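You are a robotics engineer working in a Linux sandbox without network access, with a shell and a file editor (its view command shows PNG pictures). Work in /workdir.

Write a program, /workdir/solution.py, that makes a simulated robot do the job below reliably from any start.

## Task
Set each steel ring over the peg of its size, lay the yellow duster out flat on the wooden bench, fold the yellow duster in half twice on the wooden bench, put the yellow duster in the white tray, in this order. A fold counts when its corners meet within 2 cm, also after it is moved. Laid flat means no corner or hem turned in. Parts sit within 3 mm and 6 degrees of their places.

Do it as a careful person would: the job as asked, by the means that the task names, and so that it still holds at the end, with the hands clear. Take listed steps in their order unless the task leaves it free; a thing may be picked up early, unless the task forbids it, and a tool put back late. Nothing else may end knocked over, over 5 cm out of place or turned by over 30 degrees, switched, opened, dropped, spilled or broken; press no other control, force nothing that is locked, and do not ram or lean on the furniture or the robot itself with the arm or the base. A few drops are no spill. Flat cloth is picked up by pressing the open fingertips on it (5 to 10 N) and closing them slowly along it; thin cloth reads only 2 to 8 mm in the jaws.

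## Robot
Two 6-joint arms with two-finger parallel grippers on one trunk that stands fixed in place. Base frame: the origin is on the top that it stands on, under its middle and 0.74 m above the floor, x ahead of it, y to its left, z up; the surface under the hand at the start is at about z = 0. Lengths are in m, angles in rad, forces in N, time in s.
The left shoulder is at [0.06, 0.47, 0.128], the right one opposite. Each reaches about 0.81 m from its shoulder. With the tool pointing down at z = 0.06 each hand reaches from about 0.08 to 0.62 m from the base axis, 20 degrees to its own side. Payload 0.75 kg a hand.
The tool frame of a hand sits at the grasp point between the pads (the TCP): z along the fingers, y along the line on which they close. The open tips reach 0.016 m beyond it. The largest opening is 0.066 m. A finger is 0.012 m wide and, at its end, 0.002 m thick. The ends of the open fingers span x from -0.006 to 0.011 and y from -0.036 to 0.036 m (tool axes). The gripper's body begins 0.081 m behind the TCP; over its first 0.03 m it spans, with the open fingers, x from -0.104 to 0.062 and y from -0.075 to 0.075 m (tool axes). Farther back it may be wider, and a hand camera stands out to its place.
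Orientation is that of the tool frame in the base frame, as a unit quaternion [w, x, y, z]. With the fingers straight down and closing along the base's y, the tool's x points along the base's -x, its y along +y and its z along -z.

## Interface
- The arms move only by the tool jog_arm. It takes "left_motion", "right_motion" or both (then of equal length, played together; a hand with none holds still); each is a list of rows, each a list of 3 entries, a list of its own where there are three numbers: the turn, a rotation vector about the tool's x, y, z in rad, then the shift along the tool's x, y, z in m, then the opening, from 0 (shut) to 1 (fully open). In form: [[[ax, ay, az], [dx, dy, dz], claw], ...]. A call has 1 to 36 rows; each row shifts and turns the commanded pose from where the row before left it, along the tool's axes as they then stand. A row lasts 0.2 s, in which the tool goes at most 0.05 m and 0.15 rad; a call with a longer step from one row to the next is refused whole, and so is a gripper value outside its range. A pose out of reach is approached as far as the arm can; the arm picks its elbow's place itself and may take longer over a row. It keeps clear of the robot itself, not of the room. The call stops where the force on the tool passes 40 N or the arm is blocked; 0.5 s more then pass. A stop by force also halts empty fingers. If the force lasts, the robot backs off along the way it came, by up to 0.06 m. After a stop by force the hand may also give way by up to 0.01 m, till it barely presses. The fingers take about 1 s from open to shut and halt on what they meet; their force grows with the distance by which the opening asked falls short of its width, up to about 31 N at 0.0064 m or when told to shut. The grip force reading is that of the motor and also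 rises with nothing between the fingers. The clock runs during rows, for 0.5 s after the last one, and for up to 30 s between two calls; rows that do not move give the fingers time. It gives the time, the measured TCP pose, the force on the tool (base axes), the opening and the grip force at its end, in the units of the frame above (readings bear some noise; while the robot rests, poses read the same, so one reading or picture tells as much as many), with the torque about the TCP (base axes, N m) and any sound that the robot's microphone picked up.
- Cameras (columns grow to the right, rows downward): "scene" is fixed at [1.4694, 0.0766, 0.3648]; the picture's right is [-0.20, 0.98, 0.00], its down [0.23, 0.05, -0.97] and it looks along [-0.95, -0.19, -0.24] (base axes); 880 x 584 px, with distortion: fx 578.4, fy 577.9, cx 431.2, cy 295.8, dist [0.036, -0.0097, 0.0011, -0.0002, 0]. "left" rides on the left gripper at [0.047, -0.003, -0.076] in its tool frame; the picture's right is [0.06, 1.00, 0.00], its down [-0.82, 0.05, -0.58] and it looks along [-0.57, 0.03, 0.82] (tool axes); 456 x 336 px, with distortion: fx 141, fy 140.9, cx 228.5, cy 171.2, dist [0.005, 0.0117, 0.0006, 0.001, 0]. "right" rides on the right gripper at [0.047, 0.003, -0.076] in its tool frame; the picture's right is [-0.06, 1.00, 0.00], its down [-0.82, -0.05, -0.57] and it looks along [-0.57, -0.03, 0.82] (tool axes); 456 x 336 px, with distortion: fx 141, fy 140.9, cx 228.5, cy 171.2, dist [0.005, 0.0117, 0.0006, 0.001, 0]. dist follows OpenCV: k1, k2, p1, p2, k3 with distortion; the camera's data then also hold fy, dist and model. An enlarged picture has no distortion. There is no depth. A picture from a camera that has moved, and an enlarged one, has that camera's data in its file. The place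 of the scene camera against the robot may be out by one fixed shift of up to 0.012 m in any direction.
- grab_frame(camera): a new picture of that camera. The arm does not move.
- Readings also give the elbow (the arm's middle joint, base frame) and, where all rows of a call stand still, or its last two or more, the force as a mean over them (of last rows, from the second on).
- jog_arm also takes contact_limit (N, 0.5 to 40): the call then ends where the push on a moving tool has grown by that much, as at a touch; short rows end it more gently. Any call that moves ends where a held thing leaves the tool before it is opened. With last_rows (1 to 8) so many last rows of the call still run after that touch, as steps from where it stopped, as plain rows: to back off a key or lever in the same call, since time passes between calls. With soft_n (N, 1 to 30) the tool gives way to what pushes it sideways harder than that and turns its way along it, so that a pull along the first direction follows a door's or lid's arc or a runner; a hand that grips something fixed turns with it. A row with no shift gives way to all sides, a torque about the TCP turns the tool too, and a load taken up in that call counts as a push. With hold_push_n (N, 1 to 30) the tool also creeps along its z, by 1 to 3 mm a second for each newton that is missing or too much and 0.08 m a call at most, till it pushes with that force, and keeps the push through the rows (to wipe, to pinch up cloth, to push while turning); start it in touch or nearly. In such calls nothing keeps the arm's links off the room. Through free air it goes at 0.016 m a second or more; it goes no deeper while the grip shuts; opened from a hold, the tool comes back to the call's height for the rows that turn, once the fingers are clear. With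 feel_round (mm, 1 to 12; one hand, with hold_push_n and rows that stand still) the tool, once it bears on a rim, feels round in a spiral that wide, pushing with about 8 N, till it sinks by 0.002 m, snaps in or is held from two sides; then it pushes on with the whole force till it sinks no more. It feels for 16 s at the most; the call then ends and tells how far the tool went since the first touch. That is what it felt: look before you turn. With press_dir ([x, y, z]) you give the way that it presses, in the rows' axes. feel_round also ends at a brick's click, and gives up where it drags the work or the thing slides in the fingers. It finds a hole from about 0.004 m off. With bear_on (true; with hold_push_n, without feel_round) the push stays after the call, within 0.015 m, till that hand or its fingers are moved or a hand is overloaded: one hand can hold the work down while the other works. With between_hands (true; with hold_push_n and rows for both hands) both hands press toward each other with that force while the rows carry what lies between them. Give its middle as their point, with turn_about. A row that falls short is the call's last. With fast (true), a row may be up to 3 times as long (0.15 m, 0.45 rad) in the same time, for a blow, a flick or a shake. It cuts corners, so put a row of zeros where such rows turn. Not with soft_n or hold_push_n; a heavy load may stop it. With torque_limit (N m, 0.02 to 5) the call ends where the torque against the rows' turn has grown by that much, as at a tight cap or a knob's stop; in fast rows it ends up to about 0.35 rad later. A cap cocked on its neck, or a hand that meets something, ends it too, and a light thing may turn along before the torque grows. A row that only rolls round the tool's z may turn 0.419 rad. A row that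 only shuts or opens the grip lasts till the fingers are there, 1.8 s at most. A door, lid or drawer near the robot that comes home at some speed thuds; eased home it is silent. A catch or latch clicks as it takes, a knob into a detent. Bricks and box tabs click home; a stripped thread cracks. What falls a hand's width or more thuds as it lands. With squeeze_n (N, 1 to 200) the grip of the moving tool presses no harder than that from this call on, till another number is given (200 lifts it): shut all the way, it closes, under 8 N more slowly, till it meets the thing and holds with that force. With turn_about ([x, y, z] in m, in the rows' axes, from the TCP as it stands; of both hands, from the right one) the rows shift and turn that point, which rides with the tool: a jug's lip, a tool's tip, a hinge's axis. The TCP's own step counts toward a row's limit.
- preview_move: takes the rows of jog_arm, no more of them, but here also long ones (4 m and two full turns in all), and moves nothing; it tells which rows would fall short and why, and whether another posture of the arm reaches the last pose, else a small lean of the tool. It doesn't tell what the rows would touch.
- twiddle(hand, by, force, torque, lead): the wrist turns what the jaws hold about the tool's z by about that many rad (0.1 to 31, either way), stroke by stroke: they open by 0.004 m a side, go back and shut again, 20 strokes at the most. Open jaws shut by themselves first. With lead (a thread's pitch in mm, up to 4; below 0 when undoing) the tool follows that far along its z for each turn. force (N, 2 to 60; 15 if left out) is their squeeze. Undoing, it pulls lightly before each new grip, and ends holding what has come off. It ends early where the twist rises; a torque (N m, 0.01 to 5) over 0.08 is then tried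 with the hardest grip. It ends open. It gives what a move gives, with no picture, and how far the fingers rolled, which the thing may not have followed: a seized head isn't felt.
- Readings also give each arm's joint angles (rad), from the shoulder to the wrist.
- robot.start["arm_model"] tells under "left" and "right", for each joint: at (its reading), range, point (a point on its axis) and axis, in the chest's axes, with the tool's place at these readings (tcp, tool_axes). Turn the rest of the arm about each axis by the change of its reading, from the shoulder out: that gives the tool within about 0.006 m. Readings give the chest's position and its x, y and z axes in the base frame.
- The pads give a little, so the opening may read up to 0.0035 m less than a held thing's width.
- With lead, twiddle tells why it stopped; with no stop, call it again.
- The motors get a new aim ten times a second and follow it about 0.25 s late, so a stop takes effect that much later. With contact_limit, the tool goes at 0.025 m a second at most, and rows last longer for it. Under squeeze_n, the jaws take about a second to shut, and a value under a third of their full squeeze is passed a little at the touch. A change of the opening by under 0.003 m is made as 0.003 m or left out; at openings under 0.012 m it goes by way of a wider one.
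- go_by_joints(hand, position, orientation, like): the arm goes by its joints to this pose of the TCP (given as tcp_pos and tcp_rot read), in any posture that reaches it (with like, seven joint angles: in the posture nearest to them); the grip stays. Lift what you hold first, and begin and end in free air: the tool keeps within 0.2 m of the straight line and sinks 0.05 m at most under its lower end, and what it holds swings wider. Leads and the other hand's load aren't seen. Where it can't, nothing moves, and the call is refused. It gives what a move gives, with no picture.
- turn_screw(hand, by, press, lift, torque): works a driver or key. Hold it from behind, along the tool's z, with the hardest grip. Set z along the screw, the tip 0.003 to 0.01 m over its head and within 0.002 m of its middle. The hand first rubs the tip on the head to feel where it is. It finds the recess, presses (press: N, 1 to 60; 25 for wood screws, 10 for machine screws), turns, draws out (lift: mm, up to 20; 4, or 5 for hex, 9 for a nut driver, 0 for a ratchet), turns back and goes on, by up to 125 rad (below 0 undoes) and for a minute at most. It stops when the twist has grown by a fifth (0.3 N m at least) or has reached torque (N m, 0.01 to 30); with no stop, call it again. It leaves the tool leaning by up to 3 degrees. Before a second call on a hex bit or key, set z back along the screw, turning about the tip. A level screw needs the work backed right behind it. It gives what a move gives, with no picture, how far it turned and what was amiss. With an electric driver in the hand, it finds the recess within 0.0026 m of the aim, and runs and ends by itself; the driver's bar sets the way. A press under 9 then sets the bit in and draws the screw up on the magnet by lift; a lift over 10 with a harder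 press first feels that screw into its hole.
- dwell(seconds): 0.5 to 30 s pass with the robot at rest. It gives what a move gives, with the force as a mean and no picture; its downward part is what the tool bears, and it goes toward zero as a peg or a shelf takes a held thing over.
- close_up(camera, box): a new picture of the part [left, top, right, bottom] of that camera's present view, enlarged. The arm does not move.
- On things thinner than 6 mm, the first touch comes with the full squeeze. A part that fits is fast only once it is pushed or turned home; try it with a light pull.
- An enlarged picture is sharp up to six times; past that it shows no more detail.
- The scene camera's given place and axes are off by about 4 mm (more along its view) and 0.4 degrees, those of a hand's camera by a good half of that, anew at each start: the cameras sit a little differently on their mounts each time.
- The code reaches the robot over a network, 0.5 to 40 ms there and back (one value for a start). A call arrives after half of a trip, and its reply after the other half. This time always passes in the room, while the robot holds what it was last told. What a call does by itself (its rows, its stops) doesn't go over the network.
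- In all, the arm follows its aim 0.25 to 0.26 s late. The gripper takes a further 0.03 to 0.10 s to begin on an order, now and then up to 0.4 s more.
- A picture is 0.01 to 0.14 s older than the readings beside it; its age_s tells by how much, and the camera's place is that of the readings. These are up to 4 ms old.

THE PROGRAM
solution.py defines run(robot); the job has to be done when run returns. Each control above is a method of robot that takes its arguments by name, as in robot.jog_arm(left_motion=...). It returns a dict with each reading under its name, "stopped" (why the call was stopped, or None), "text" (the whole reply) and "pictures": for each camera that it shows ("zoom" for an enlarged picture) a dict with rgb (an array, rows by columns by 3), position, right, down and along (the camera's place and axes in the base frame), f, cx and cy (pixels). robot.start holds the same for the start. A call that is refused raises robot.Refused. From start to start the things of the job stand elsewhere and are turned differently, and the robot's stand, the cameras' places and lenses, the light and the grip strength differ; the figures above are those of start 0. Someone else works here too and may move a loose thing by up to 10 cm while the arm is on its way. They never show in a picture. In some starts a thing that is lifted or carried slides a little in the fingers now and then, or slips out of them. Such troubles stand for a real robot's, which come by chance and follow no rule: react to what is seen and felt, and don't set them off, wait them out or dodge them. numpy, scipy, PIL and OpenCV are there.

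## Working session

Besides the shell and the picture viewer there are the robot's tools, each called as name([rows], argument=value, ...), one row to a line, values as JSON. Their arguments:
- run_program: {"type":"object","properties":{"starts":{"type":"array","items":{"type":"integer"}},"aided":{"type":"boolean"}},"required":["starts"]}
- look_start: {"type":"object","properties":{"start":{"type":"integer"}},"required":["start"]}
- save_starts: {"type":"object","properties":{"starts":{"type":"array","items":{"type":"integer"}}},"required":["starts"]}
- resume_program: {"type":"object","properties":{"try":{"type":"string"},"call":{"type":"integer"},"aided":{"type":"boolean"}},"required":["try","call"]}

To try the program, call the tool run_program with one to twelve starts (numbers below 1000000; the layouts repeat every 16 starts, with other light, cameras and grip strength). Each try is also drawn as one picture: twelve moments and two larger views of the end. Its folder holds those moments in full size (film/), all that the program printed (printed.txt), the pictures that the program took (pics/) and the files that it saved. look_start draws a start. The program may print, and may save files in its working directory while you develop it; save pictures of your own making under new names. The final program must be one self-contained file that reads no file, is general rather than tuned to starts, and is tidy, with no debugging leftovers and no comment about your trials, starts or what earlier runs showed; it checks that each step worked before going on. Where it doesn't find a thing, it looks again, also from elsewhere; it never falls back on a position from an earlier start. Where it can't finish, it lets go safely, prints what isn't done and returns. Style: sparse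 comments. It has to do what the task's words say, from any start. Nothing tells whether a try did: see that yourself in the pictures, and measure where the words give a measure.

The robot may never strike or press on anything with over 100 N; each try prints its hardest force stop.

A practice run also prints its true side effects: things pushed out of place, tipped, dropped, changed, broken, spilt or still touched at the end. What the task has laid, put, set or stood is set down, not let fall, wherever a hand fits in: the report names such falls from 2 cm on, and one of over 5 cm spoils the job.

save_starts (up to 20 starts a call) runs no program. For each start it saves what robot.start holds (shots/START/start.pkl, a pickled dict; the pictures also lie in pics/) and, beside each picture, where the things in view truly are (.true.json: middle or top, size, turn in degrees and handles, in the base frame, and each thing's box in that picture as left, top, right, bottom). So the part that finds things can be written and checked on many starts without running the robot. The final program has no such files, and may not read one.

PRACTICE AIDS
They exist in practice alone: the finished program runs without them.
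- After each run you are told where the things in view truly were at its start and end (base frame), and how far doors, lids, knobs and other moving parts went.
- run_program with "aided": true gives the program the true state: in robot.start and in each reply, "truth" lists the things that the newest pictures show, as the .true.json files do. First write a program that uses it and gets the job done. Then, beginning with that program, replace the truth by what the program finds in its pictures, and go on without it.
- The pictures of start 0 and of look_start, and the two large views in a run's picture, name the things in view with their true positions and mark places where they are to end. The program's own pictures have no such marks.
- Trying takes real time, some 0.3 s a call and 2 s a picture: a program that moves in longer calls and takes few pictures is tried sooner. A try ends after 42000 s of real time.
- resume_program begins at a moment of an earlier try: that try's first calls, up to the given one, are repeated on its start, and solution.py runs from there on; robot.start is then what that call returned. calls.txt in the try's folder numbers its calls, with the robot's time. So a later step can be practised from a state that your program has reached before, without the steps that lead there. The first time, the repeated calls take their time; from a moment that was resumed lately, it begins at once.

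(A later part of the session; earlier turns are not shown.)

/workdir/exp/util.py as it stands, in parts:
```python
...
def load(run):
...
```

```bash
cd /workdir; cat src/see.py; cat src/dev.py; cat exp/x.py
```

```text
BORES = (30, 24, 20, 16, 12, 8)
OUTER = dict(zip(BORES, (0.0534, 0.0473, 0.0423, 0.0373, 0.0322, 0.0272)))
PEG_PLACE = dict(zip(BORES, (0.0, 0.0611, 0.1167, 0.1673, 0.2128, 0.2533)))
THICK = 0.014
CHAMFER = 0.0009
BOARD = 0.010
SEAT = 0.0263
PEG_TOP = 0.043
ROUND = np.stack([level(a) for a in np.linspace(0, 2 * np.pi, 36, endpoint=False)])


class View:
    """An undistorted picture with the place and axes of its camera."""

    def __init__(self, picture):
        self.rgb = picture["rgb"]
        self.focal = picture["f"]
        self.middle = np.array([picture["cx"], picture["cy"]])
        self.pos = np.array(picture["position"], float)
        self.rot = Rotation.from_matrix(np.c_[picture["right"], picture["down"], picture["along"]]).as_matrix()
        logs = np.log(cv2.GaussianBlur(self.rgb.astype(np.float32), (0, 0), 0.8) + 6)
        self.light = np.exp(logs).mean(2)
        self.warmth = logs[..., 0] - logs[..., 2]
        self.redness = logs[..., 0] - logs[..., 1]
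        self.layers = np.dstack([self.light / np.median(self.light), 1.5 * self.warmth])

    def project(self, points):
        local = (points - self.pos) @ self.rot
        return self.focal * local[..., :2] / np.maximum(local[..., 2:], 1e-3) + self.middle

    def ground(self, pixels, z):
        flat = (pixels - self.middle) / self.focal
        rays = np.concatenate([flat, np.ones_like(flat[..., :1])], -1) @ self.rot.T
        return self.pos + rays * (z - self.pos[2]) / np.minimum(rays[..., 2:], -0.02)

    def inside(self, pixels, margin=2):
        return ((pixels >= margin) & (pixels < np.array(self.rgb.shape[1::-1]) - margin)).all(-1)

    def pixel(self, point):
        """Size of a pixel at the point."""
        return (point - self.pos) @ self.rot[:, 2] / self.focal

    @staticmethod
    def sample(image, pixels):
        flat = pixels.reshape(-1, pixels.shape[-2], 2).astype(np.float32)
        values = np.concatenate([cv2.remap(image, part, None, cv2.INTER_LINEAR, borderMode=cv2.BORDER_REPLICATE)
                                 for part in np.array_split(flat, len(flat) // 30000 + 1)])
        return values.reshape(pixels.shape[:-1] + image.shape[2:])

    def grain(self, blur):
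        """Edge directions as doubled angles, of nearly unit length where an edge is clear."""
        smooth = cv2.GaussianBlur(self.layers, (0, 0), blur)
        slope = (np.gradient(smooth, axis=1) + 1j * np.gradient(smooth, axis=0)) * blur
        field = (slope ** 2).sum(2) / ((abs(slope) ** 2).sum(2) + 0.07 ** 2)
        return np.dstack([field.real, field.imag]).astype(np.float32)

    def normals(self, points, tangents):
        pixels = self.project(points)
        along = unit(self.project(points + 1e-4 * tangents) - pixels)
        return pixels, along[..., ::-1] * [1, -1]

    def agreement(self, grain, points, tangents):
        pixels, across = self.normals(points, tangents)
        doubled = np.stack([across[..., 0] ** 2 - across[..., 1] ** 2, 2 * across[..., 0] * across[..., 1]], -1)
        return (self.sample(grain, pixels) * doubled).sum(-1) * self.inside(pixels)

    def snap(self, model, start, spread, windows):
        """Fits model(x) -> (points, tangents) to the edges nearby; gives x and which points lie on one."""
        x = np.array(start, float)
        for window in windows:
            points, tangents = model(x)
            pixels, across = self.normals(points, tangents)
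            size = self.pixel(points.mean(0))
            span = max(2.5, window / size)
            steps = np.linspace(-span, span, 41)
            profile = self.sample(self.layers, pixels[:, None] + across[:, None] * steps[:, None])
            strength = norm(gaussian_filter1d(profile, 1.5, axis=1, order=1, mode="nearest")) * 20 / span
            peak = (strength * np.exp(-0.7 * (steps / span) ** 2)).argmax(1)
            weight = strength ** 2 * (abs(np.arange(41) - peak[:, None]) <= 3) + 1e-12
            edges = pixels + across * ((weight * steps).sum(1) / weight.sum(1))[:, None]
            seen = self.inside(pixels, 4) & (strength[np.arange(len(peak)), peak] > 0.025) & (abs(peak - 20) < 18)
            noise = max(0.5, 0.12 * span)

            def misfit(x):
                off = ((self.project(model(x)[0]) - edges) * across).sum(1) / noise
                return np.r_[np.sign(off) * np.sqrt(np.log1p(off ** 2)) * seen, (x - start) / spread]

            x = least_squares(misfit, x, x_scale=spread, max_nfev=12).x
        return x, seen & (abs(misfit(x)[:len(seen)]) < 1.3)


def ring_edges(top, lean, bore, sight, bias=0.0):
    """Rims of a ring's upper face with its chamfers; lean is its turn about the base's x and y."""
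    axes = turn(np.r_[lean, 0.0])
    spokes, axis = ROUND @ axes.T, axes[:, 2]
    outward = np.r_[spokes, -spokes]
    shown = ((outward + axis) @ sight < 0)[:, None]
    rims = np.r_[spokes * OUTER[bore] / 2, spokes * bore / 2000] + bias * outward - CHAMFER * np.where(shown, axis, outward)
    return np.asarray(top)[..., None, :] + rims, np.cross(axis, outward)


class Ring:
    def __init__(self, top, lean, bore, score):
        self.top, self.lean, self.bore, self.score = top, lean, bore, score
        self.axis = turn(np.r_[lean, 0.0])[:, 2]
        self.middle = top - self.axis * THICK / 2
        self.tilt = norm(lean)


def fit_ring(view, top, reach, bores=BORES, depth=(-0.008, 0.0, 0.008), leans=(0.28, 0.55)):
    """The ring whose upper face best fits the picture within reach of top."""
    step = max(0.0013, reach / 9)
    grain = view.grain(max(1.0, 0.7 * step / view.pixel(top)))
    sight = unit(top - view.pos)
    side = unit(np.cross(sight, level(0.3)))
    ticks = np.arange(-reach, reach + 1e-6, step)
    places = np.array([top + a * side + b * np.cross(sight, side) for a in ticks for b in ticks if np.hypot(a, b) <= reach])
    places = view.ground(view.project(places), top[2])
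    tilts = [np.zeros(2)] + [lean * spoke[:2] for lean in leans for spoke in ROUND[::4 if lean < 0.4 else 3]]
    tilts = [lean for lean in tilts if not lean.any() or turn(np.r_[lean, 0.0])[:, 2] @ sight < -0.3]
    trials = []
    for bore in bores:
        for lean in tilts:
            tops = np.concatenate([places + unit(places - view.pos) * d for d in (depth if not lean.any() else (0.0,))])
            points, tangents = ring_edges(tops, lean, bore, sight)
            match = view.agreement(grain, points[:, ::2], tangents[::2]).mean(1)
            trials.append((match.max() - 0.1 * norm(lean), bore, np.r_[tops[match.argmax()], lean, 0.0]))
    grain = view.grain(max(1.0, 0.0005 / view.pixel(top)))
    rings = []
    for _, bore, start in sorted(trials, key=lambda trial: -trial[0])[:4]:
        def model(x):
            return ring_edges(x[:3], x[3:5], bore, sight, x[5])
        x, _ = view.snap(model, start, np.array([0.006, 0.006, 0.006, 0.15, 0.15, 0.0001]), (0.003, 0.002, 0.0012, 0.001))
        rings.append(Ring(x[:3], x[3:5], bore, view.agreement(grain, *model(x)).mean()))
    return max(rings, key=lambda ring: ring.score - 0.1 * ring.tilt - 4 * abs(ring.top[2] - top[2]))


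def peg_foot(stand, bore):
    return at(stand[:2], stand[2]) + PEG_PLACE[bore] * level(stand[3])


def peg_edges(view, stand, bores, bias=0.0):
    """Outlines of the pegs of a stand [x, y, z, yaw] as the view shows them."""
    points = []
    for bore in bores:
        foot = peg_foot(stand, bore)
        far = ROUND @ unit(at(foot - view.pos, 0)) > 0
        points.append(foot + ROUND * (bore / 2000 - 0.0005 + bias) + np.outer(far, UP) * (PEG_TOP - SEAT - 0.0015))
    return np.concatenate(points), np.tile(np.cross(UP, ROUND), (len(bores), 1))
import os, time, pickle
_LOG = open('log.txt', 'w', buffering=1)
_T0 = time.time()
DEV = {'truth': None, 'pics': [], 't': 0}
def log(*a):
    import numpy as np
    with np.printoptions(precision=4, suppress=True, linewidth=220):
        print(*a, file=_LOG)
def dev_note(body, r):
    import numpy as np
    dev_merge(r); DEV['t'] = r['time']; DEV['n'] = DEV.get('n', 0) + 1
    extra = [l[:150] for l in r['text'].split('\n') if not l.startswith(('left_', 'right_', 'chest', 'time', 'left joints allow', 'right joints allow'))]
    s = f"  [{time.time()-_T0:.0f}s t={r['time']:.1f}]"
    for h in body.hands:
        key = (tuple(h.aim), h.grip)
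        if DEV.get(h.side) != key or extra:
            s += f" {h.side[0].upper()} aim {np.round(h.aim,3).tolist()} e {np.round((h.pos-h.aim[:3])*1000,1).tolist()} F {h.force.tolist()} w {h.width*1000:.1f}"
        DEV[h.side] = key
    log(s, *extra)
def dev_truth(name):
    T = [t for t in (DEV['truth'] or []) if name in t['name']]
    return T[0] if T else None
def dev_cloth(tag=''):
    import numpy as np
    T = dev_truth('yellow duster')
    if T is None: return None
    c = np.array(T['own_corners'])
    log('DUSTER', tag, T['centre'], 'own', T['own_corners'], 'open', T['lies_open'], 'top', T['top_z'], 'sides', np.linalg.norm(c-np.roll(c,-1,0),axis=1).round(3), 'diag', np.linalg.norm(c[:2]-c[2:],axis=1).round(3))
    return T
def dev_pic(reply, name, box, tag, body=None):
    p = list(reply['pictures'].values())[0]
    dev_merge(reply)
    e = dict(cam=name, box=box, tag=tag, pic=p, truth=reply.get('truth'), t=DEV['t'], read={k: v for k, v in getattr(body, 'reply', {}).items() if k not in ('pictures', 'truth', 'text')})
    import cv2
    n = len(DEV['pics']); DEV['pics'].append(1)
    e['pic'] = dict(p, rgb=None); e['png'] = cv2.imencode('.png', p['rgb'])[1].tobytes(); e['n'] = n
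    with open('log.pkl', 'ab') as f: pickle.dump(e, f)
    log('  pic', n, name, tag)
    return p
def dev_merge(r):
    d = {t['name']: t for t in (DEV['truth'] or []) + (r.get('truth') or [])}
    DEV['truth'] = list(d.values())
import traceback
START=int(os.getcwd().split('start')[-1].split('_')[0])
def shot(b,cam,P=None,zoom=1,tag=''):
    if P is None: return dev_pic(b.robot.grab_frame(camera=cam),cam,None,tag,b)
    ref=b.robot.start['pictures'][cam]; Rc=np.array([ref['right'],ref['down'],ref['along']]).T; pc=ref['position']
    if cam!='scene':
        h=getattr(b,cam); h0=Hand(cam,b.robot.start); M=h.rot@h0.rot.T; Rc=M@Rc; pc=h.pos+M@(pc-h0.pos)
    q=(np.array(P)-pc)@Rc; u=ref['f']*q[0]/q[2]+ref['cx']; v=ref['f']*q[1]/q[2]+ref['cy']
    H,W=ref['rgb'].shape[:2]; w,h=W/zoom,H/zoom
    l=np.clip(u-w/2,0,W-w); t=np.clip(v-h/2,0,H-h); box=[int(l),int(t),int(l+w),int(t+h)]
    return dev_pic(b.robot.close_up(camera=cam,box=box),cam,box,tag,b)
def corners(tag=''): return np.array(dev_cloth(tag)['own_corners'])
def near_yaw(h,p,yaw):
    return yaw+np.pi if abs(wrap(yaw-h.bearing(p)))>np.pi/2 else yaw
def eye(d,a=0.09): return np.array([0.047-d*np.sin(a),0,-0.076+d*np.cos(a)])
def up(dz,dx=0,dy=0): return np.array([dx,dy,dz,0,0,0])
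def settle(b,h,goal,tol=0.001,tries=4,gain=1.0):
    for _ in range(tries):
        e=goal[:3]-h.pos
        if norm(e[:2])<tol and abs(e[2])<2*tol: break
        b.move({h:h.aim+np.r_[gain*e,0,0,0]})
def ground(p,uv,z):
    R=np.c_[p['right'],p['down'],p['along']]; d=np.c_[(uv-[p['cx'],p['cy']])/p['f'],np.ones(len(uv))]@R.T
    return np.array(p['position'])+d*((z-p['position'][2])/np.minimum(d[:,2],-.05))[:,None]
def yellow(rgb):
    l=np.log(cv2.GaussianBlur(rgb.astype(np.float32),(0,0),1)+4); a,c=l[...,0]-l[...,1],l[...,1]-l[...,2]
    y=c-1.25*a; lit=rgb.max(2)>45; wood=lit&(a>.08)&(abs(y)<.2)
    y=y-(np.median(y[wood]) if wood.any() else 0)
    m=cv2.morphologyEx(((y>.15)&(a>-.08)&lit).astype(np.uint8),cv2.MORPH_OPEN,np.ones((3,3)))
    return m
def tip_near(p,guess,rad=0.04):
    cs=cv2.findContours(yellow(p['rgb']),cv2.RETR_EXTERNAL,cv2.CHAIN_APPROX_NONE)[0]
    if not cs: return None
    c=ground(p,max(cs,key=cv2.contourArea)[:,0].astype(float),0.003)[:,:2]; c=gaussian_filter1d(c,1.5,axis=0,mode='wrap')
    c=np.r_[c,c[:1]]; s=np.r_[0,np.cumsum(norm(np.diff(c,axis=0)))]; t=np.arange(0,s[-1],.001); c=np.c_[np.interp(t,s,c[:,0]),np.interp(t,s,c[:,1])]
    if (c[:,0]*np.roll(c[:,1],-1)-c[:,1]*np.roll(c[:,0],-1)).sum()<0: c=c[::-1]
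    a,d=unit(np.roll(c,25,0)-c),unit(np.roll(c,-25,0)-c); ang=np.arctan2(d[:,0]*a[:,1]-d[:,1]*a[:,0],(a*d).sum(1))%(2*np.pi)
    cost=ang+(norm(c-guess[:2])/rad)**2; i=cost.argmin()
    if ang[i]>2.4 or norm(c[i]-guess[:2])>rad: return None
    return c[i],unit(a[i]+d[i]),ang[i]
def pinch(b,spots,opening=0.026,push=6,steps=5):
    P={h:h.pose(at(xy,0),yaw,tilt,spot=(0,0,TIP)) for h,(xy,yaw,tilt) in spots.items()}
    g=opening/JAW
    b.move({h:p+up(.04) for h,p in P.items()},grip=g)
    b.move({h:p+np.r_[(h.aim[:3]-h.pos)[:2]*.5,0.004,0,0,0] for h,p in P.items()},speed=.12)
    if max(norm((h.pos-p[:3])[:2]) for h,p in P.items())>.003: b.move({h:h.aim+np.r_[(p[:3]-h.pos)[:2]*1.3,0,0,0,0] for h,p in P.items()})
    gs=[g]*4+list(np.linspace(g,0,steps+1)[1:])+[0,0]
    ok=b.play({h:[(h.aim+up(-.0002*(i+1)),x) for i,x in enumerate(gs)] for h in P},hold_push_n=push)
    for h in P:
        h.aim[2]=h.pos[2]-0.003; h.grip=0
def release(b,hands,opening=0.03,rise=0.08,away=0.0):
    b.move({h:h.aim for h in hands},grip=opening/JAW)
    b.move({h:h.aim+np.r_[-away*level(h.aim[3])+rise*UP,0,0,0] for h in hands},speed=.15)
```

```bash
cd /workdir; cat exp/e5.py; cat exp/util.py; cat exp/mock.py
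```

```text
NAMES={'eight':8,'twelve':12,'sixteen':16,'twenty':20,'twenty-four':24,'thirty':30}
OD={8:.026,12:.030,16:.035,20:.040,24:.046,30:.052}
PEGX=dict(zip((30,24,20,16,12,8),0.409+np.r_[0,np.cumsum([.0611,.0556,.0506,.0455,.0405])]))
KNOWN={}
def ring(n):
    for t in DEV['truth'] or []:
        if 'setting ring' in t['name']: KNOWN[NAMES[t['name'].split()[0]]]=t
    return KNOWN[n]
G=(0,0,.010)
def survey(b):
    L,R=b.left,b.right
    def look(views,tag):
        b.move({h:h.pose(p,None if y is None else h.bearing(p)+y,spot=eye(d)) for h,(p,d,y) in views.items()})
        for h,(p,d,y) in views.items(): shot(b,h.side,p,2,tag)
    if R.pos[1]<-.4: b.move({R:R.aim+up(.04)})
    look({R:([.33,-.22,0],.36,None),L:([.55,.08,0],.33,None)},'survey')
    look({R:([.58,-.24,0],.33,None),L:([.36,.04,0],.33,.8)},'survey')
    b.move({L:L.pose([.3,.33,.22])})
    look({R:([.56,-.02,0],.33,None)},'survey')
    look({R:([.45,-.17,0],.22,-1.4)},'survey')
def pick(b,h,n,tilt0):
    t=ring(n); c=np.array(t['centre'])+[0,0,.002]
    p=h.pose(c,None,tilt0,spot=G,reach=.602); g=min(1,(OD[n]+.02)/JAW)
    hover=h.pose(c+[0,0,.05],p[3],p[4],spot=G,reach=.602)
    b.move({h:[np.r_[h.aim[:2],max(h.aim[2],.09),h.aim[3:]],np.r_[hover[:2],max(hover[2],.09),hover[3:]],hover]},grip=1)
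    shot(b,h.side,c,2.5,f'ring{n}')
    b.move({h:p+up(.018)+np.r_[(h.aim[:3]-h.pos)[:2]*.5,0,0,0,0]},speed=.12,grip=g)
    settle(b,h,p+up(.018),tol=.002,tries=2)
    b.move({h:h.aim+up(p[2]-h.pos[2])},contact_limit=7)
    shot(b,h.side,c,2.5,f'open{n}')
    b.move({h:h.aim},grip=0,squeeze_n=15)
    b.move({h:h.pose(c+[0,0,.065],p[3],p[4],spot=G,reach=.604)},speed=.15)
    shot(b,h.side,h.pos+h.rot@G,3,f'held{n}'); log('RING held',n,ring(n),'tool',h.pos+h.rot@G)
    return p[4]
def stage(b,h,n,tilt):
    others=[np.array(ring(m)['centre'][:2]) for m in OD if m!=n]
    spots=[np.array([x,y]) for x in (.28,.22) for y in (-.03,-.1,.03)]
    s=max(spots,key=lambda s:min(.09,min(norm(s-o) for o in others)))
    b.move({h:h.pose(at(s,.075),None,tilt,spot=G)})
    b.move({h:h.pose(at(s,.028),None,tilt,spot=G)})
    b.move({h:h.pose(at(s,.004),None,tilt,spot=G)},contact_limit=5)
    release(b,[h],OD[n]+.014,.09); log('RING staged',n,ring(n))
def rings(b):
    L,R=b.left,b.right; sy=dev_truth('ring stand')['centre'][1]
    survey(b); ring(8)
    for n in sorted(OD,key=lambda n:norm(np.array(ring(n)['centre'][:2])-R.shoulder[:2])):
        peg=np.array([PEGX[n],sy,.043]); need=R.pose(peg+[0,0,.06],None,spot=G)[4]
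        c=np.array(ring(n)['centre'])
        h=R if R.pose(c,spot=G,reach=.602)[4]<=max(.75,L.pose(c,spot=G,reach=.602)[4]) else L
        if h is L: b.move({R:R.pose([.4,-.25,.16])})
        tilt=pick(b,h,n,need if h is R else 0)
        if h is L or tilt>.5 or ring(n)['tilt']>5:
            stage(b,h,n,tilt)
            if h is L: b.move({L:L.pose([.3,.33,.22])})
            tilt=pick(b,R,n,need)
        if norm(ring(n)['centre']-R.pos)>.04: log('RING lost',n); continue
        hover=R.pose(peg+[0,0,.055]+.012*level(R.bearing(peg)),None,tilt,spot=G,reach=.604)
        b.move({R:[np.r_[R.aim[:2],max(R.aim[2],hover[2]),R.aim[3:]],hover]})
        shot(b,'right',peg+[0,0,.01],2,f'peg{n}'); log('RING hover',n,ring(n))
        d=np.array(ring(n)['centre'])-R.pos; goal=np.r_[peg+[0,0,.007]-d,R.aim[3:]]; goal[4]=tilt
        for dz in (.02,.009,.004):
            b.move({R:R.aim+np.r_[goal[:3]+[0,0,dz]-R.pos,goal[3:]-R.aim[3:]]},speed=.1)
            log('   off',(R.pos-goal[:3])*1000,'true',(np.array(ring(n)['centre'])-peg-[0,0,.007])*1000)
        goal[:3]=R.pos+peg+[0,0,.007]-ring(n)['centre']
        settle(b,R,goal+up(.004),tol=.0009)
        shot(b,'right',peg,2,f'over{n}')
        log('   off',(R.pos-goal[:3])*1000,'true',(np.array(ring(n)['centre'])-peg-[0,0,.007])*1000,ring(n)['tilt'])
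        b.move({R:R.aim+up(goal[2]-.02-R.pos[2])},contact_limit=7)
        log('RING down',n,(R.pos-goal[:3])*1000,ring(n))
        if R.pos[2]-goal[2]>-.006:
            b.play({R:[(R.aim,0)]*3},hold_push_n=8,feel_round=4,press_dir=(-UP@axes_of(R.aim)).tolist()); R.aim[:3]=R.pos
            log('RING felt',n,(R.pos-goal[:3])*1000,ring(n))
        b.move({R:R.aim},grip=min(1,(OD[n]+.012)/JAW))
        b.move({R:hover},speed=.12)
        shot(b,'right',peg,2,f'placed{n}'); log('RING placed',n,(np.array(ring(n)['centre'])-peg)*1000,ring(n)['tilt'])
    b.move({R:R.pose([.3,-.25,.2]),L:L.aim},squeeze_n=200)
def take(b,h,k,u,tag,inset=.018,fixed=None,opening=.026):
    """close look at a corner, then pinch it"""
    yaw=near_yaw(h,k,heading(u))
    b.move({h:h.pose(at(k[:2]+u*.02,0),yaw,spot=eye(.17,.25))},grip=1)
    r=tip_near(shot(b,h.side,at(k[:2]+u*.02,0),1.8,tag),k); log('TIP',tag,k,u,r)
    if r: k,u=r[0],r[1]; inset=max(inset,min(.035,(opening/2+.003)/np.tan(r[2]/2)))
    return k[:2]+u*inset,heading(u)
def cloth(b,V):
    L,R=b.left,b.right; yc=dev_truth('ring stand')['centre'][1]+.37
    def go(*legs,**k): return b.move({L:[l[0] for l in legs],R:[l[1] for l in legs]},**k)
    def overview(tag,c):
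        b.move({L:L.pose(at(c,0),-np.pi/2,.3,spot=eye(.44,.1)),R:R.pose([.25,-.27,.2])},grip=1)
        shot(b,'left',at(c,0),1.9,tag); shot(b,'scene',at(c,0),3,tag); return corners(tag)
    shot(b,'scene',None,1,'start'); T=dev_cloth('start'); c=np.array(T['centre']); K=corners(); k=K[2]; u=unit((c-k)[:2]); X=.22
    b.move({L:L.pose(at(c,0),None,0,spot=eye(.3))}); shot(b,'left',c,2,'pile')
    if V['q']=='tip': p,yaw=take(b,L,k,u,'q')
    elif V['q']=='hem': p=(K[2]*.7+K[3]*.3)[:2]; u=unit(c[:2]-p); p=p+u*.018; yaw=heading(u)
    else: p,yaw=K[3][:2]+unit((c-K[3])[:2])*.02,heading(c-K[3])
    pinch(b,{L:(p,near_yaw(L,p,yaw),0)})
    b.move({L:[L.pose([c[0]-.08,c[1],0.2]),L.pose([X+.03,-0.02,0.42],tilt=.9)]},hold=1)
    K=corners('hang1'); low=L.pos[2]-K[:,2].min()
    b.move({L:[L.pose([X+.02,-0.12,low+.01],tilt=1.1),L.pose([X+.02,0.0,low-.04],tilt=.8),L.pose([X,0.14,low*.5],tilt=.5),L.pose([X,-0.05+low*.97,.05],tilt=.3)]},speed=.18)
    K=corners('drag1'); ia=norm(K-L.pos).argmax(); k=K[ia]; u=unit((L.pos-k)[:2])
    b.move({R:R.pose(at(k[:2]+u*.1,0),heading(u),.2,spot=eye(.36))}); shot(b,'right',at(k[:2]+u*.1,0),1.9,'drag1')
    p,yaw=take(b,R,k,u,'a'); pinch(b,{R:(p,yaw,0)})
    D=min(.37,norm(L.pos-R.pos)+.005); log('D',D)
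    def pair(x,z,y0,d,t=.4,a=np.pi/4,sk=0): return L.pose([x+sk,y0+d,z],-a,t),R.pose([x,y0,z],a,t)
    y0=-.05; a=1.2
    go(pair(.27,.1,y0,D-.02,a=a),pair(.40,.29,y0,D,a=a),hold=1); corners('both')
    go(pair(.40,.22,y0,D,a=a),pair(.28,.14,y0,D,a=a),pair(.16,.05,y0,D,a=a,sk=.02),pair(.12,.03,y0,D,a=a,t=.2,sk=.04),speed=.16)
    release(b,[L],rise=.12); K=corners('lay1')
    b.move({L:L.pose([.27,.1,0],-np.pi/2,.3,spot=eye(.42,.1))},grip=1); shot(b,'left',[.27,.1,0],1.9,'lay1')
    ia=norm(K-R.pos).argmin(); ib=max(((ia+1)%4,(ia+3)%4),key=lambda i:K[i,0]); log('IB',ia,ib,K[:,0].argmax(),norm(K-K[ib]))
    u=unit(unit(K[ia]-K[ib])+unit(K[(ia+2)%4]-K[ib]))[:2]; p,yaw=take(b,L,K[ib],unit(u),'b')
    yaw=L.bearing(p)+wrap(yaw-L.bearing(p)); flip=0
    if L.pose(at(p,.016),yaw)[4]!=0 and abs(yaw-L.bearing(p))>2.9: yaw+=np.pi; flip=1
    pinch(b,{L:(p,yaw,0)})
    W=V['w']; y0=yc-W/2
    go((L.pose(at(L.pos,.12),L.aim[3],L.aim[4]),R.pose(at(R.pos,.1),R.aim[3],R.aim[4])),pair(.33,.25,y0,W-.02),pair(.42,.35,y0,W,t=.6),hold=1); corners('adj')
    shot(b,'scene',[.42,yc,.2],1.8,'adj')
    if V['shake']:
        b.play({h:[(h.aim+up(dz,dx),0) for dx,dz in ((-.07,.02),(-.07,.02),(0,0),(0,0),(-.07,.02),(-.07,.02),(0,0),(0,0),(0,0))] for h in b.hands},fast=True); corners('shaken')
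    go(pair(.47,.29,y0,W,t=.6),pair(.36,.21,y0,W),pair(.2,.07,y0,W,t=.3),pair(.13,.028,y0,W,t=V['t']),speed=V['v'])
    shot(b,'scene',[.2,yc,0],3,'held'); corners('held')
    release(b,[L,R],away=.02)
    K=overview('flat',[.26,yc]); c=K.mean(0)
    if dev_cloth()['lies_open']<.85: return
    def sort(K):
        o=np.argsort(K[:,0]); n,f=K[o[:2]],K[o[2:]]
        return {L:n[n[:,1].argmax()],R:n[n[:,1].argmin()]},{L:f[f[:,1].argmax()],R:f[f[:,1].argmin()]}
    near,far=sort(K); src,dst=(far,near) if V['f']=='in' else (near,far)
    spots={}; goal={}
    for h in b.hands:
        u=unit((c-src[h])[:2]); p,yaw=take(b,h,src[h],u,'f1'); goal[h]=dst[h][:2]+unit((c-dst[h])[:2])*.018
        spots[h]=(p,yaw if V['y']!='side' else -h.sign*np.pi/2,0)
        b.move({h:h.pose(at(p,.06),spots[h][1])})
    pinch(b,spots)
    legs={h:[] for h in b.hands}
    for h in b.hands:
        p0,y0=spots[h][0],h.aim[3]; y1=y0 if V['y']!='turn' else y0+wrap(heading(c-dst[h])-y0)
        for s,z in ((.1,.06),(.3,.115),(.5,.13),(.7,.115),(.92,.06),(1,.024)):
            legs[h].append(h.pose(at(p0+(goal[h]-p0)*s,z),y0+(y1-y0)*s))
    b.move(legs,speed=.14,hold=1); corners('fold1 held'); shot(b,'scene',at(sum(goal.values())/2,0),3,'f1held')
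    release(b,[L,R])
    K=overview('fold1',(c[:2]+sum(goal.values())/2)/2); near_x=np.sign(sum(goal.values())[0]/2-c[0])
    side={L:K[K[:,1]>c[1]].mean(0),R:K[K[:,1]<=c[1]].mean(0)}
    ey=unit((side[L]-side[R])[:2]); ex=-near_x*np.array([ey[1],-ey[0]])
    along=V['g']; p=side[L][:2]+ex*along-ey*.016; q=side[R][:2]+ex*along+ey*.016
    pinch(b,{L:(p,heading(-ey),V['t2'])})
    b.move({L:[L.pose(at(p+(q-p)*s,z),heading(-ey),V['t2']*(1-s)) for s,z in ((.1,.06),(.3,.115),(.5,.13),(.7,.115),(.92,.06),(1,.026))]},speed=.14,hold=1)
    corners('fold2 held'); shot(b,'scene',at(q,0),3,'f2held'); release(b,[L])
    K=overview('fold2',q+ey*.05); k=K.mean(0)[:2]
    p=k+{'stack':ex*.018+ey*.018,'mid':ex*.07+ey*.07,'edge':ex*.07+ey*.018}[V['tr']]
    yaw=heading(-(ex+ey)) if V['tr']=='stack' else heading(-ey)
    pinch(b,{L:(p,yaw,0)},opening=.03,push=8); yaw=L.aim[3]
    tc=np.array(dev_truth('duster tray')['centre'][:2]) if dev_truth('duster tray') else np.array([.595,.35]); off=k+(ex+ey)*.072-p; u=unit(off) if V['tr']!='mid' else ey
    b.move({L:[L.pose(at(p+u*.06,.12),yaw),L.pose(at(p+u*.1,.21),yaw)]},speed=.14); corners('carry'); shot(b,'scene',L.pos,3,'carry')
    e=tc-off; d=norm(off)*2
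    b.move({L:[L.pose(at(e+u*d*.8,.21),yaw),L.pose(at(e+u*d*.8,d+.02),yaw),L.pose(at(e+u*d*.3,.03+d*.35),yaw),L.pose(at(e,.03),yaw)]},speed=.16)
    release(b,[L]); b.move({L:L.pose(at(tc,0),None,0,spot=eye(.3))},grip=1); shot(b,'left',at(tc,0),2,'tray'); corners('tray')
def run(robot):
    b=Body(robot); DEV['truth']=robot.start['truth']; i=START%16
    V=dict(q=('tip','hem','far')[i%3],w=(.255,.265)[i%2],shake=i%4>=2,v=(.12,.22)[i//2%2],t=(0,.5)[i//4%2],f=('in','out')[i%2],y=('const','turn','side')[i//2%3],g=(.07,.02,.045)[i%3],t2=(0,.5)[i//3%2],tr=('stack','mid','edge')[i//2%3]); log('V',V)
    for f in (rings,lambda b:cloth(b,V)):
        try: f(b)
        except Exception: log(traceback.format_exc()); print(traceback.format_exc()[-300:])
import pickle, cv2, numpy as np, sys, glob, os
from PIL import Image, ImageDraw
def load(run):
    if not run.startswith('/'): run='/workdir/runs/'+run
    L=[]
    with open(run+'/log.pkl','rb') as f:
        while True:
            try: e=pickle.load(f)
            except Exception: break
            L.append(e)
    return L
def pic(e):
    return dict(e['pic'],rgb=cv2.imdecode(np.frombuffer(e['png'],np.uint8),1))
def grid(items,out='/tmp/a.png',cols=6,w=300,aspect=0.7):
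    if os.path.exists(out): os.remove(out)
    h=int(w*aspect); m=Image.new('RGB',(w*cols,h*((len(items)+cols-1)//cols)))
    for k,it in enumerate(items):
        if it is None: continue
        rgb,t=it; i=Image.fromarray(rgb); s=min(w/i.width,h/i.height); i=i.resize((int(i.width*s),int(i.height*s)),Image.LANCZOS); ImageDraw.Draw(i).text((3,3),t,fill=(0,255,0)); m.paste(i,(k%cols*w,k//cols*h))
    m.save(out)
if __name__=='__main__':
    # util.py cols w tagregex runs...
    import re
    cols,w,rx=int(sys.argv[1]),int(sys.argv[2]),sys.argv[3]; items=[]
    for r in sys.argv[4:]:
        r=os.path.basename(r.rstrip('/'))
        row=[(pic(e)['rgb'],f"{r.split('start')[-1]}:{e['n']} {e['tag']}") for e in load(r) if re.search(rx,e['tag']+'#'+str(e['n'])+'#'+e['cam'])]
        items+=row+([None]*(-len(row)%cols) if len(row)>cols//2 else [])
    grid(items,cols=cols,w=w)
"""Kinematic stand-in for smoke tests: python3 exp/mock.py START"""
import sys, os, pickle, json, numpy as np, importlib.util
from scipy.spatial.transform import Rotation as Rot
class Refused(Exception): pass
class Robot:
    Refused=Refused
    def __init__(s,n):
        s.start=pickle.load(open(f'/workdir/shots/{n%16}/start.pkl','rb')); T={}
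        for c in ('scene','left','right'):
            d=json.load(open(f'/workdir/shots/{n%16}/pics/000_{c}.true.json'))
            for t in (d if isinstance(d,list) else d.get('things',d)): T[t['name']]=t
        s.start['truth']=list(T.values()); s.t=0; s.calls=0
        s.p={h:np.array(s.start[h+'_tcp_pos']) for h in('left','right')}; s.R={h:np.diag([-1.,1,-1]) for h in s.p}; s.w={h:.066 for h in s.p}
    def reply(s,**k):
        r={a:b for a,b in s.start.items() if a!='pictures'}; r.update(time=s.t,stopped=None,text='',pictures={})
        for h in s.p:
            q=Rot.from_matrix(s.R[h]).as_quat(); r[h+'_tcp_pos']=s.p[h].tolist(); r[h+'_tcp_rot']=[q[3],*q[:3]]; r[h+'_width']=max(s.w[h],.002)
        r.update(k); s.calls+=1; return r
    def jog_arm(s,left_motion=None,right_motion=None,**o):
        if left_motion and right_motion: assert len(left_motion)==len(right_motion)
        k=3 if o.get('fast') else 1
        for h,m in (('left',left_motion),('right',right_motion)):
            if not m: continue
            assert 1<=len(m)<=36; n=len(m)
            for a,d,g in m:
                assert np.linalg.norm(d)<=.05*k and 0<=g<=1 and np.linalg.norm(a)<=.15*k,(a,d,g)
                s.p[h]=s.p[h]+s.R[h]@d; s.R[h]=s.R[h]@Rot.from_rotvec(a).as_matrix(); s.w[h]=g*.066
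                w=s.p[h]-.2*s.R[h][:,2]-[.06,.47 if h=='left' else -.47,.128]
                if np.linalg.norm(w)>.607: print('FAR',h,s.p[h].round(3),np.linalg.norm(w).round(3),round(s.t,1))
        s.t+=n*.2+.5; return s.reply()
    def dwell(s,seconds): s.t+=seconds; return s.reply()
    def grab_frame(s,camera): return s.reply(pictures={camera:s.start['pictures'][camera]})
    def close_up(s,camera,box):
        H,W=s.start['pictures'][camera]['rgb'].shape[:2]; assert 0<=box[0]<box[2]<=W and 0<=box[1]<box[3]<=H,box
        return s.reply(pictures={'zoom':s.start['pictures'][camera]})
if __name__=='__main__':
    for n in map(int,sys.argv[1:]):
        d=f'/tmp/mock/000_start{n}'; os.system(f'rm -rf {d}'); os.makedirs(d); os.chdir(d)
        sp=importlib.util.spec_from_file_location('sol','/workdir/solution.py'); m=importlib.util.module_from_spec(sp); sp.loader.exec_module(m)
        r=Robot(n); m.run(r); print(n,'time',round(r.t),'calls',r.calls)
```

```bash
cd /workdir; grep -h -o -E "w [0-9.-]+ [A-Za-z][^\[]{12,}$" runs/007_start*/log.txt | sed -E 's/^w [0-9.-]+ //; s/[0-9.]+/N/g' | sort | uniq -c | sort -rn | head -20; grep -n -A12 "TIP q" runs/007_start0/log.txt | cut -c1-260; cat runs/007_start0/calls.txt | tail -32 | cut -c1-200 | head -12; python3 - <<'E'
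import pickle
s=pickle.load(open('/workdir/shots/0/start.pkl','rb'))
print(s['arm_model']['right']); print([k for k in s])
E
```

```text
     60 stopped in row N (right hand): the force on the tool changed by as much as was asked; the commanded pose now lies on the row's line, as far along as t
     53 stops so far: N, the hardest at N N
     23 right hand out of reach, approached as far as the arm can: row N (row N: the arm is stretched; short by N m and N rad)
     22 right hand out of reach, approached as far as the arm can: row N (row N: joint N at its end (N is at the shoulder); short by N m and N rad)
     11 right hand out of reach, approached as far as the arm can: row N (row N: the arm can't take that pose from this posture; short by N m and N rad)
      9 left hand out of reach, approached as far as the arm can: row N (row N: the arm is stretched; short by N m and N rad)
      6 right hand out of reach, approached as far as the arm can: row N (row N: the arm is stretched; short by N m and N rad) stops so far: N, the hardest at N N
      5 right hand out of reach, approached as far as the arm can: row N (row N: the arm can't take that pose from this posture; short by N m and N ra
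      4 right hand out of reach, approached as far as the arm can: row N (row N: joint N, N at its end (N is at the shoulder); short by N m and N rad)
      2 stops so far: N stopped in row N (left hand): the arm was blocked; the commanded pose is now the measured one
      2 stopped in row N (left hand): the force on the tool changed by as much as was asked; the commanded pose now lies on the row's line, as far along as th
      2 left hand out of reach, approached as far as the arm can: row N (row N: the arm is stretched; short by N m and N rad) stops so far: N, the hardest at N N
      2 left hand out of reach, approached as far as the arm can: row N (row N: joint N at its end (N is at the shoulder); short by N m and N rad) stops so far: N, the hardest at N N
      1 stops so far: N, the hardest at N N stopped in row N (right hand): the force on the tool passed its limit at N N (the readings are from after the stop); the commanded pose is now the m
      1 stops so far: N, the hardest at N N stopped in row N (left hand): the force on the tool passed its limit at N N (the readings are from after the stop); the commanded pose is now the mea
      1 stops so far: N
      1 stopped in row N (right hand): the held thing left the tool; the commanded pose is now the measured one
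      1 stopped in row N (left hand): the held thing left the tool; the commanded pose is now the measured one
      1 left hand out of reach, approached as far as the arm can: row N (row N: the arm is stretched; short by N m and N rad) stops so far: N
      1 left hand out of reach, approached as far as the arm can: row N (row N: the arm can't take that pose from this posture; short by N m and N rad) stops so far: N, the hardest at N N stopped in row N (left hand): the force on the tool changed by as much as was asked; the commanded pose now lies on the row's line, as far along as th
225:TIP q [0.454 0.189 0.001] [ 0.4327 -0.9015] None
226-  [830s t=171.6] L aim [0.462, 0.173, 0.056, -1.123, 0.0, 0.0] e [-4.4, -4.5, 0.4] F [-0.2, -0.2, 2.3] w 26.0
227-  [833s t=172.5] L aim [0.464, 0.175, 0.02, -1.123, 0.0, 0.0] e [-5.1, -2.8, 0.3] F [0.4, -1.2, 2.5] w 26.0
228-  [884s t=180.8] L aim [0.464, 0.175, 0.018, -1.123, 0.0, 0.0] e [-0.2, -1.5, 0.6] F [3.7, -2.3, 8.5] w 4.9
229-  [911s t=184.2] L aim [0.25, -0.02, 0.42, -1.201, 0.9, 0.0] e [3.6, -7.0, -18.4] F [0.9, -4.9, 0.9] w 0.8
230-DUSTER hang1 [0.243, -0.062, 0.206] own [[0.25, -0.026, 0.012], [0.198, -0.105, 0.162], [0.241, -0.041, 0.379], [0.245, -0.142, 0.142]] open 0.14 top 0.403 sides [0.177 0.23  0.258 0.174] diag [0.367 0.063]
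231-  [944s t=188.7] L aim [0.22, 0.328, 0.05, -0.726, 0.3, 0.0] e [-3.1, -0.3, 0.3] F [3.0, -3.7, -0.7] w 0.8
232-DUSTER drag1 [0.247, 0.142, 0.012] own [[0.269, -0.017, 0.001], [0.217, 0.067, 0.033], [0.205, 0.322, 0.027], [0.216, 0.069, 0.032]] open 0.4 top 0.047 sides [0.104 0.255 0.253 0.106] diag [0.346 0.002]
233-  [963s t=190.9] R aim [0.264, 0.019, 0.276, 1.721, 0.28, 0.0] e [-11.4, -4.4, -14.3] F [-4.6, -10.4, -5.9] w 52.4
234-  pic 48 right drag1
235-  [976s t=192.4] R aim [0.265, 0.008, 0.089, 1.721, 0.0, 0.0] e [-0.5, -1.7, -7.7] F [1.5, 1.3, 2.4] w 65.9
236-  pic 49 right a
237-TIP a [ 0.269 -0.017  0.001] [-0.1495  0.9888] (array([ 0.2597, -0.0163]), array([0.1015, 0.9948]), np.float64(1.23827850225095))
170 172.5 s jog_arm
171 180.8 s jog_arm
172 184.2 s jog_arm
173 188.7 s jog_arm
174 190.9 s jog_arm
175 190.9 s close_up
176 192.4 s jog_arm
177 192.4 s close_up
178 193.4 s jog_arm
179 194.3 s jog_arm
180 198.4 s jog_arm
181 201.1 s jog_arm
{'at': [0.98419, 0.79744, 0.0, 0.34139, 0.00122, 2.0258, 0.97407], 'range': [[-3.05433, 3.05433], [-1.81514, 1.22173], [0.0, 0.0], [0.03491, 3.10669], [-3.05433, 3.05433], [-1.8326, 2.19911], [-3.05433, 3.05433]], 'point': [[0.06, -0.47, -0.048], [0.06, -0.47, 0.0], [0.06, -0.47, 0.0], [0.2019, -0.2566, 0.167], [0.3024, -0.1053, 0.2507], [0.3527, -0.0297, 0.2926], [0.3512, -0.0316, 0.1878]], 'axis': [[0.0, 0.0, 1.0], [-0.8328, 0.5535, 0.0], [0.0, 0.0, 0.0], [-0.8328, 0.5535, 0.0], [0.5027, 0.7563, 0.4186], [-0.8331, 0.5531, 0.0011], [-0.0137, -0.0187, -0.9997]], 'slides': [False, False, False, False, False, False, False], 'tcp': [0.35, -0.0334, 0.0929], 'tool_axes': [[-0.9999, -0.0098, 0.0131], [-0.01, 0.9998, -0.0185], [-0.0129, -0.0187, -0.9997]]}
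['stopped', 'text', 'time', 'left_tcp_pos', 'left_tcp_rot', 'left_force', 'left_moment', 'left_width', 'left_finger_force', 'left_joint angles', 'left_elbow', 'right_tcp_pos', 'right_tcp_rot', 'right_force', 'right_moment', 'right_width', 'right_finger_force', 'right_joint angles', 'right_elbow', 'chest position', 'chest axes', 'pictures', 'arm_model']
```

```bash
cd /workdir; python3 exp/util.py 4 440 '^survey' runs/007_start1 runs/007_start9; cat /tmp/f1.py | head -40
```

```text
import sys,time,os; sys.path.insert(0,'/workdir/exp')
from util import *
exec(open('/workdir/src/core.py').read()+open('/workdir/src/see.py').read())
NM={'eight':8,'twelve':12,'sixteen':16,'twenty':20,'twenty-four':24,'thirty':30}
def truth(e): return {NM[t['name'].split()[0]]:t for t in e['truth'] if 'setting ring' in t['name']}
if __name__=='__main__':
  items=[]
  for s,ns in ((5,(8,12,20)),(10,(12,24)),(1,(8,12,24)),(9,(12,30)),(15,(20,30))):
    L=load(f'007_start{s}')
    for n in ns:
        for k in ('ring','held','peg'):
            E=[e for e in L if e['tag']==f'{k}{n}']
            if not E: items.append(None); continue
            e=E[0]; v=View(pic(e)); T=truth(e).get(n)
            if T is None: items.append(None); continue
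            t0=time.time(); r=fit_ring(v,np.array(T['centre'])+[0,0,.007],.014); im=v.rgb.copy()
            for u in v.project(ring_edges(r.top,r.lean,r.bore)[0]): cv2.circle(im,tuple(int(x) for x in u),2,(0,255,0),-1)
            items.append((im,f"{s}:{e['tag']} b{r.bore} s{r.score:.2f} t{np.degrees(r.tilt):.0f}/{T['tilt']} {time.time()-t0:.1f}s"))
  grid(items,cols=9,w=210)
```

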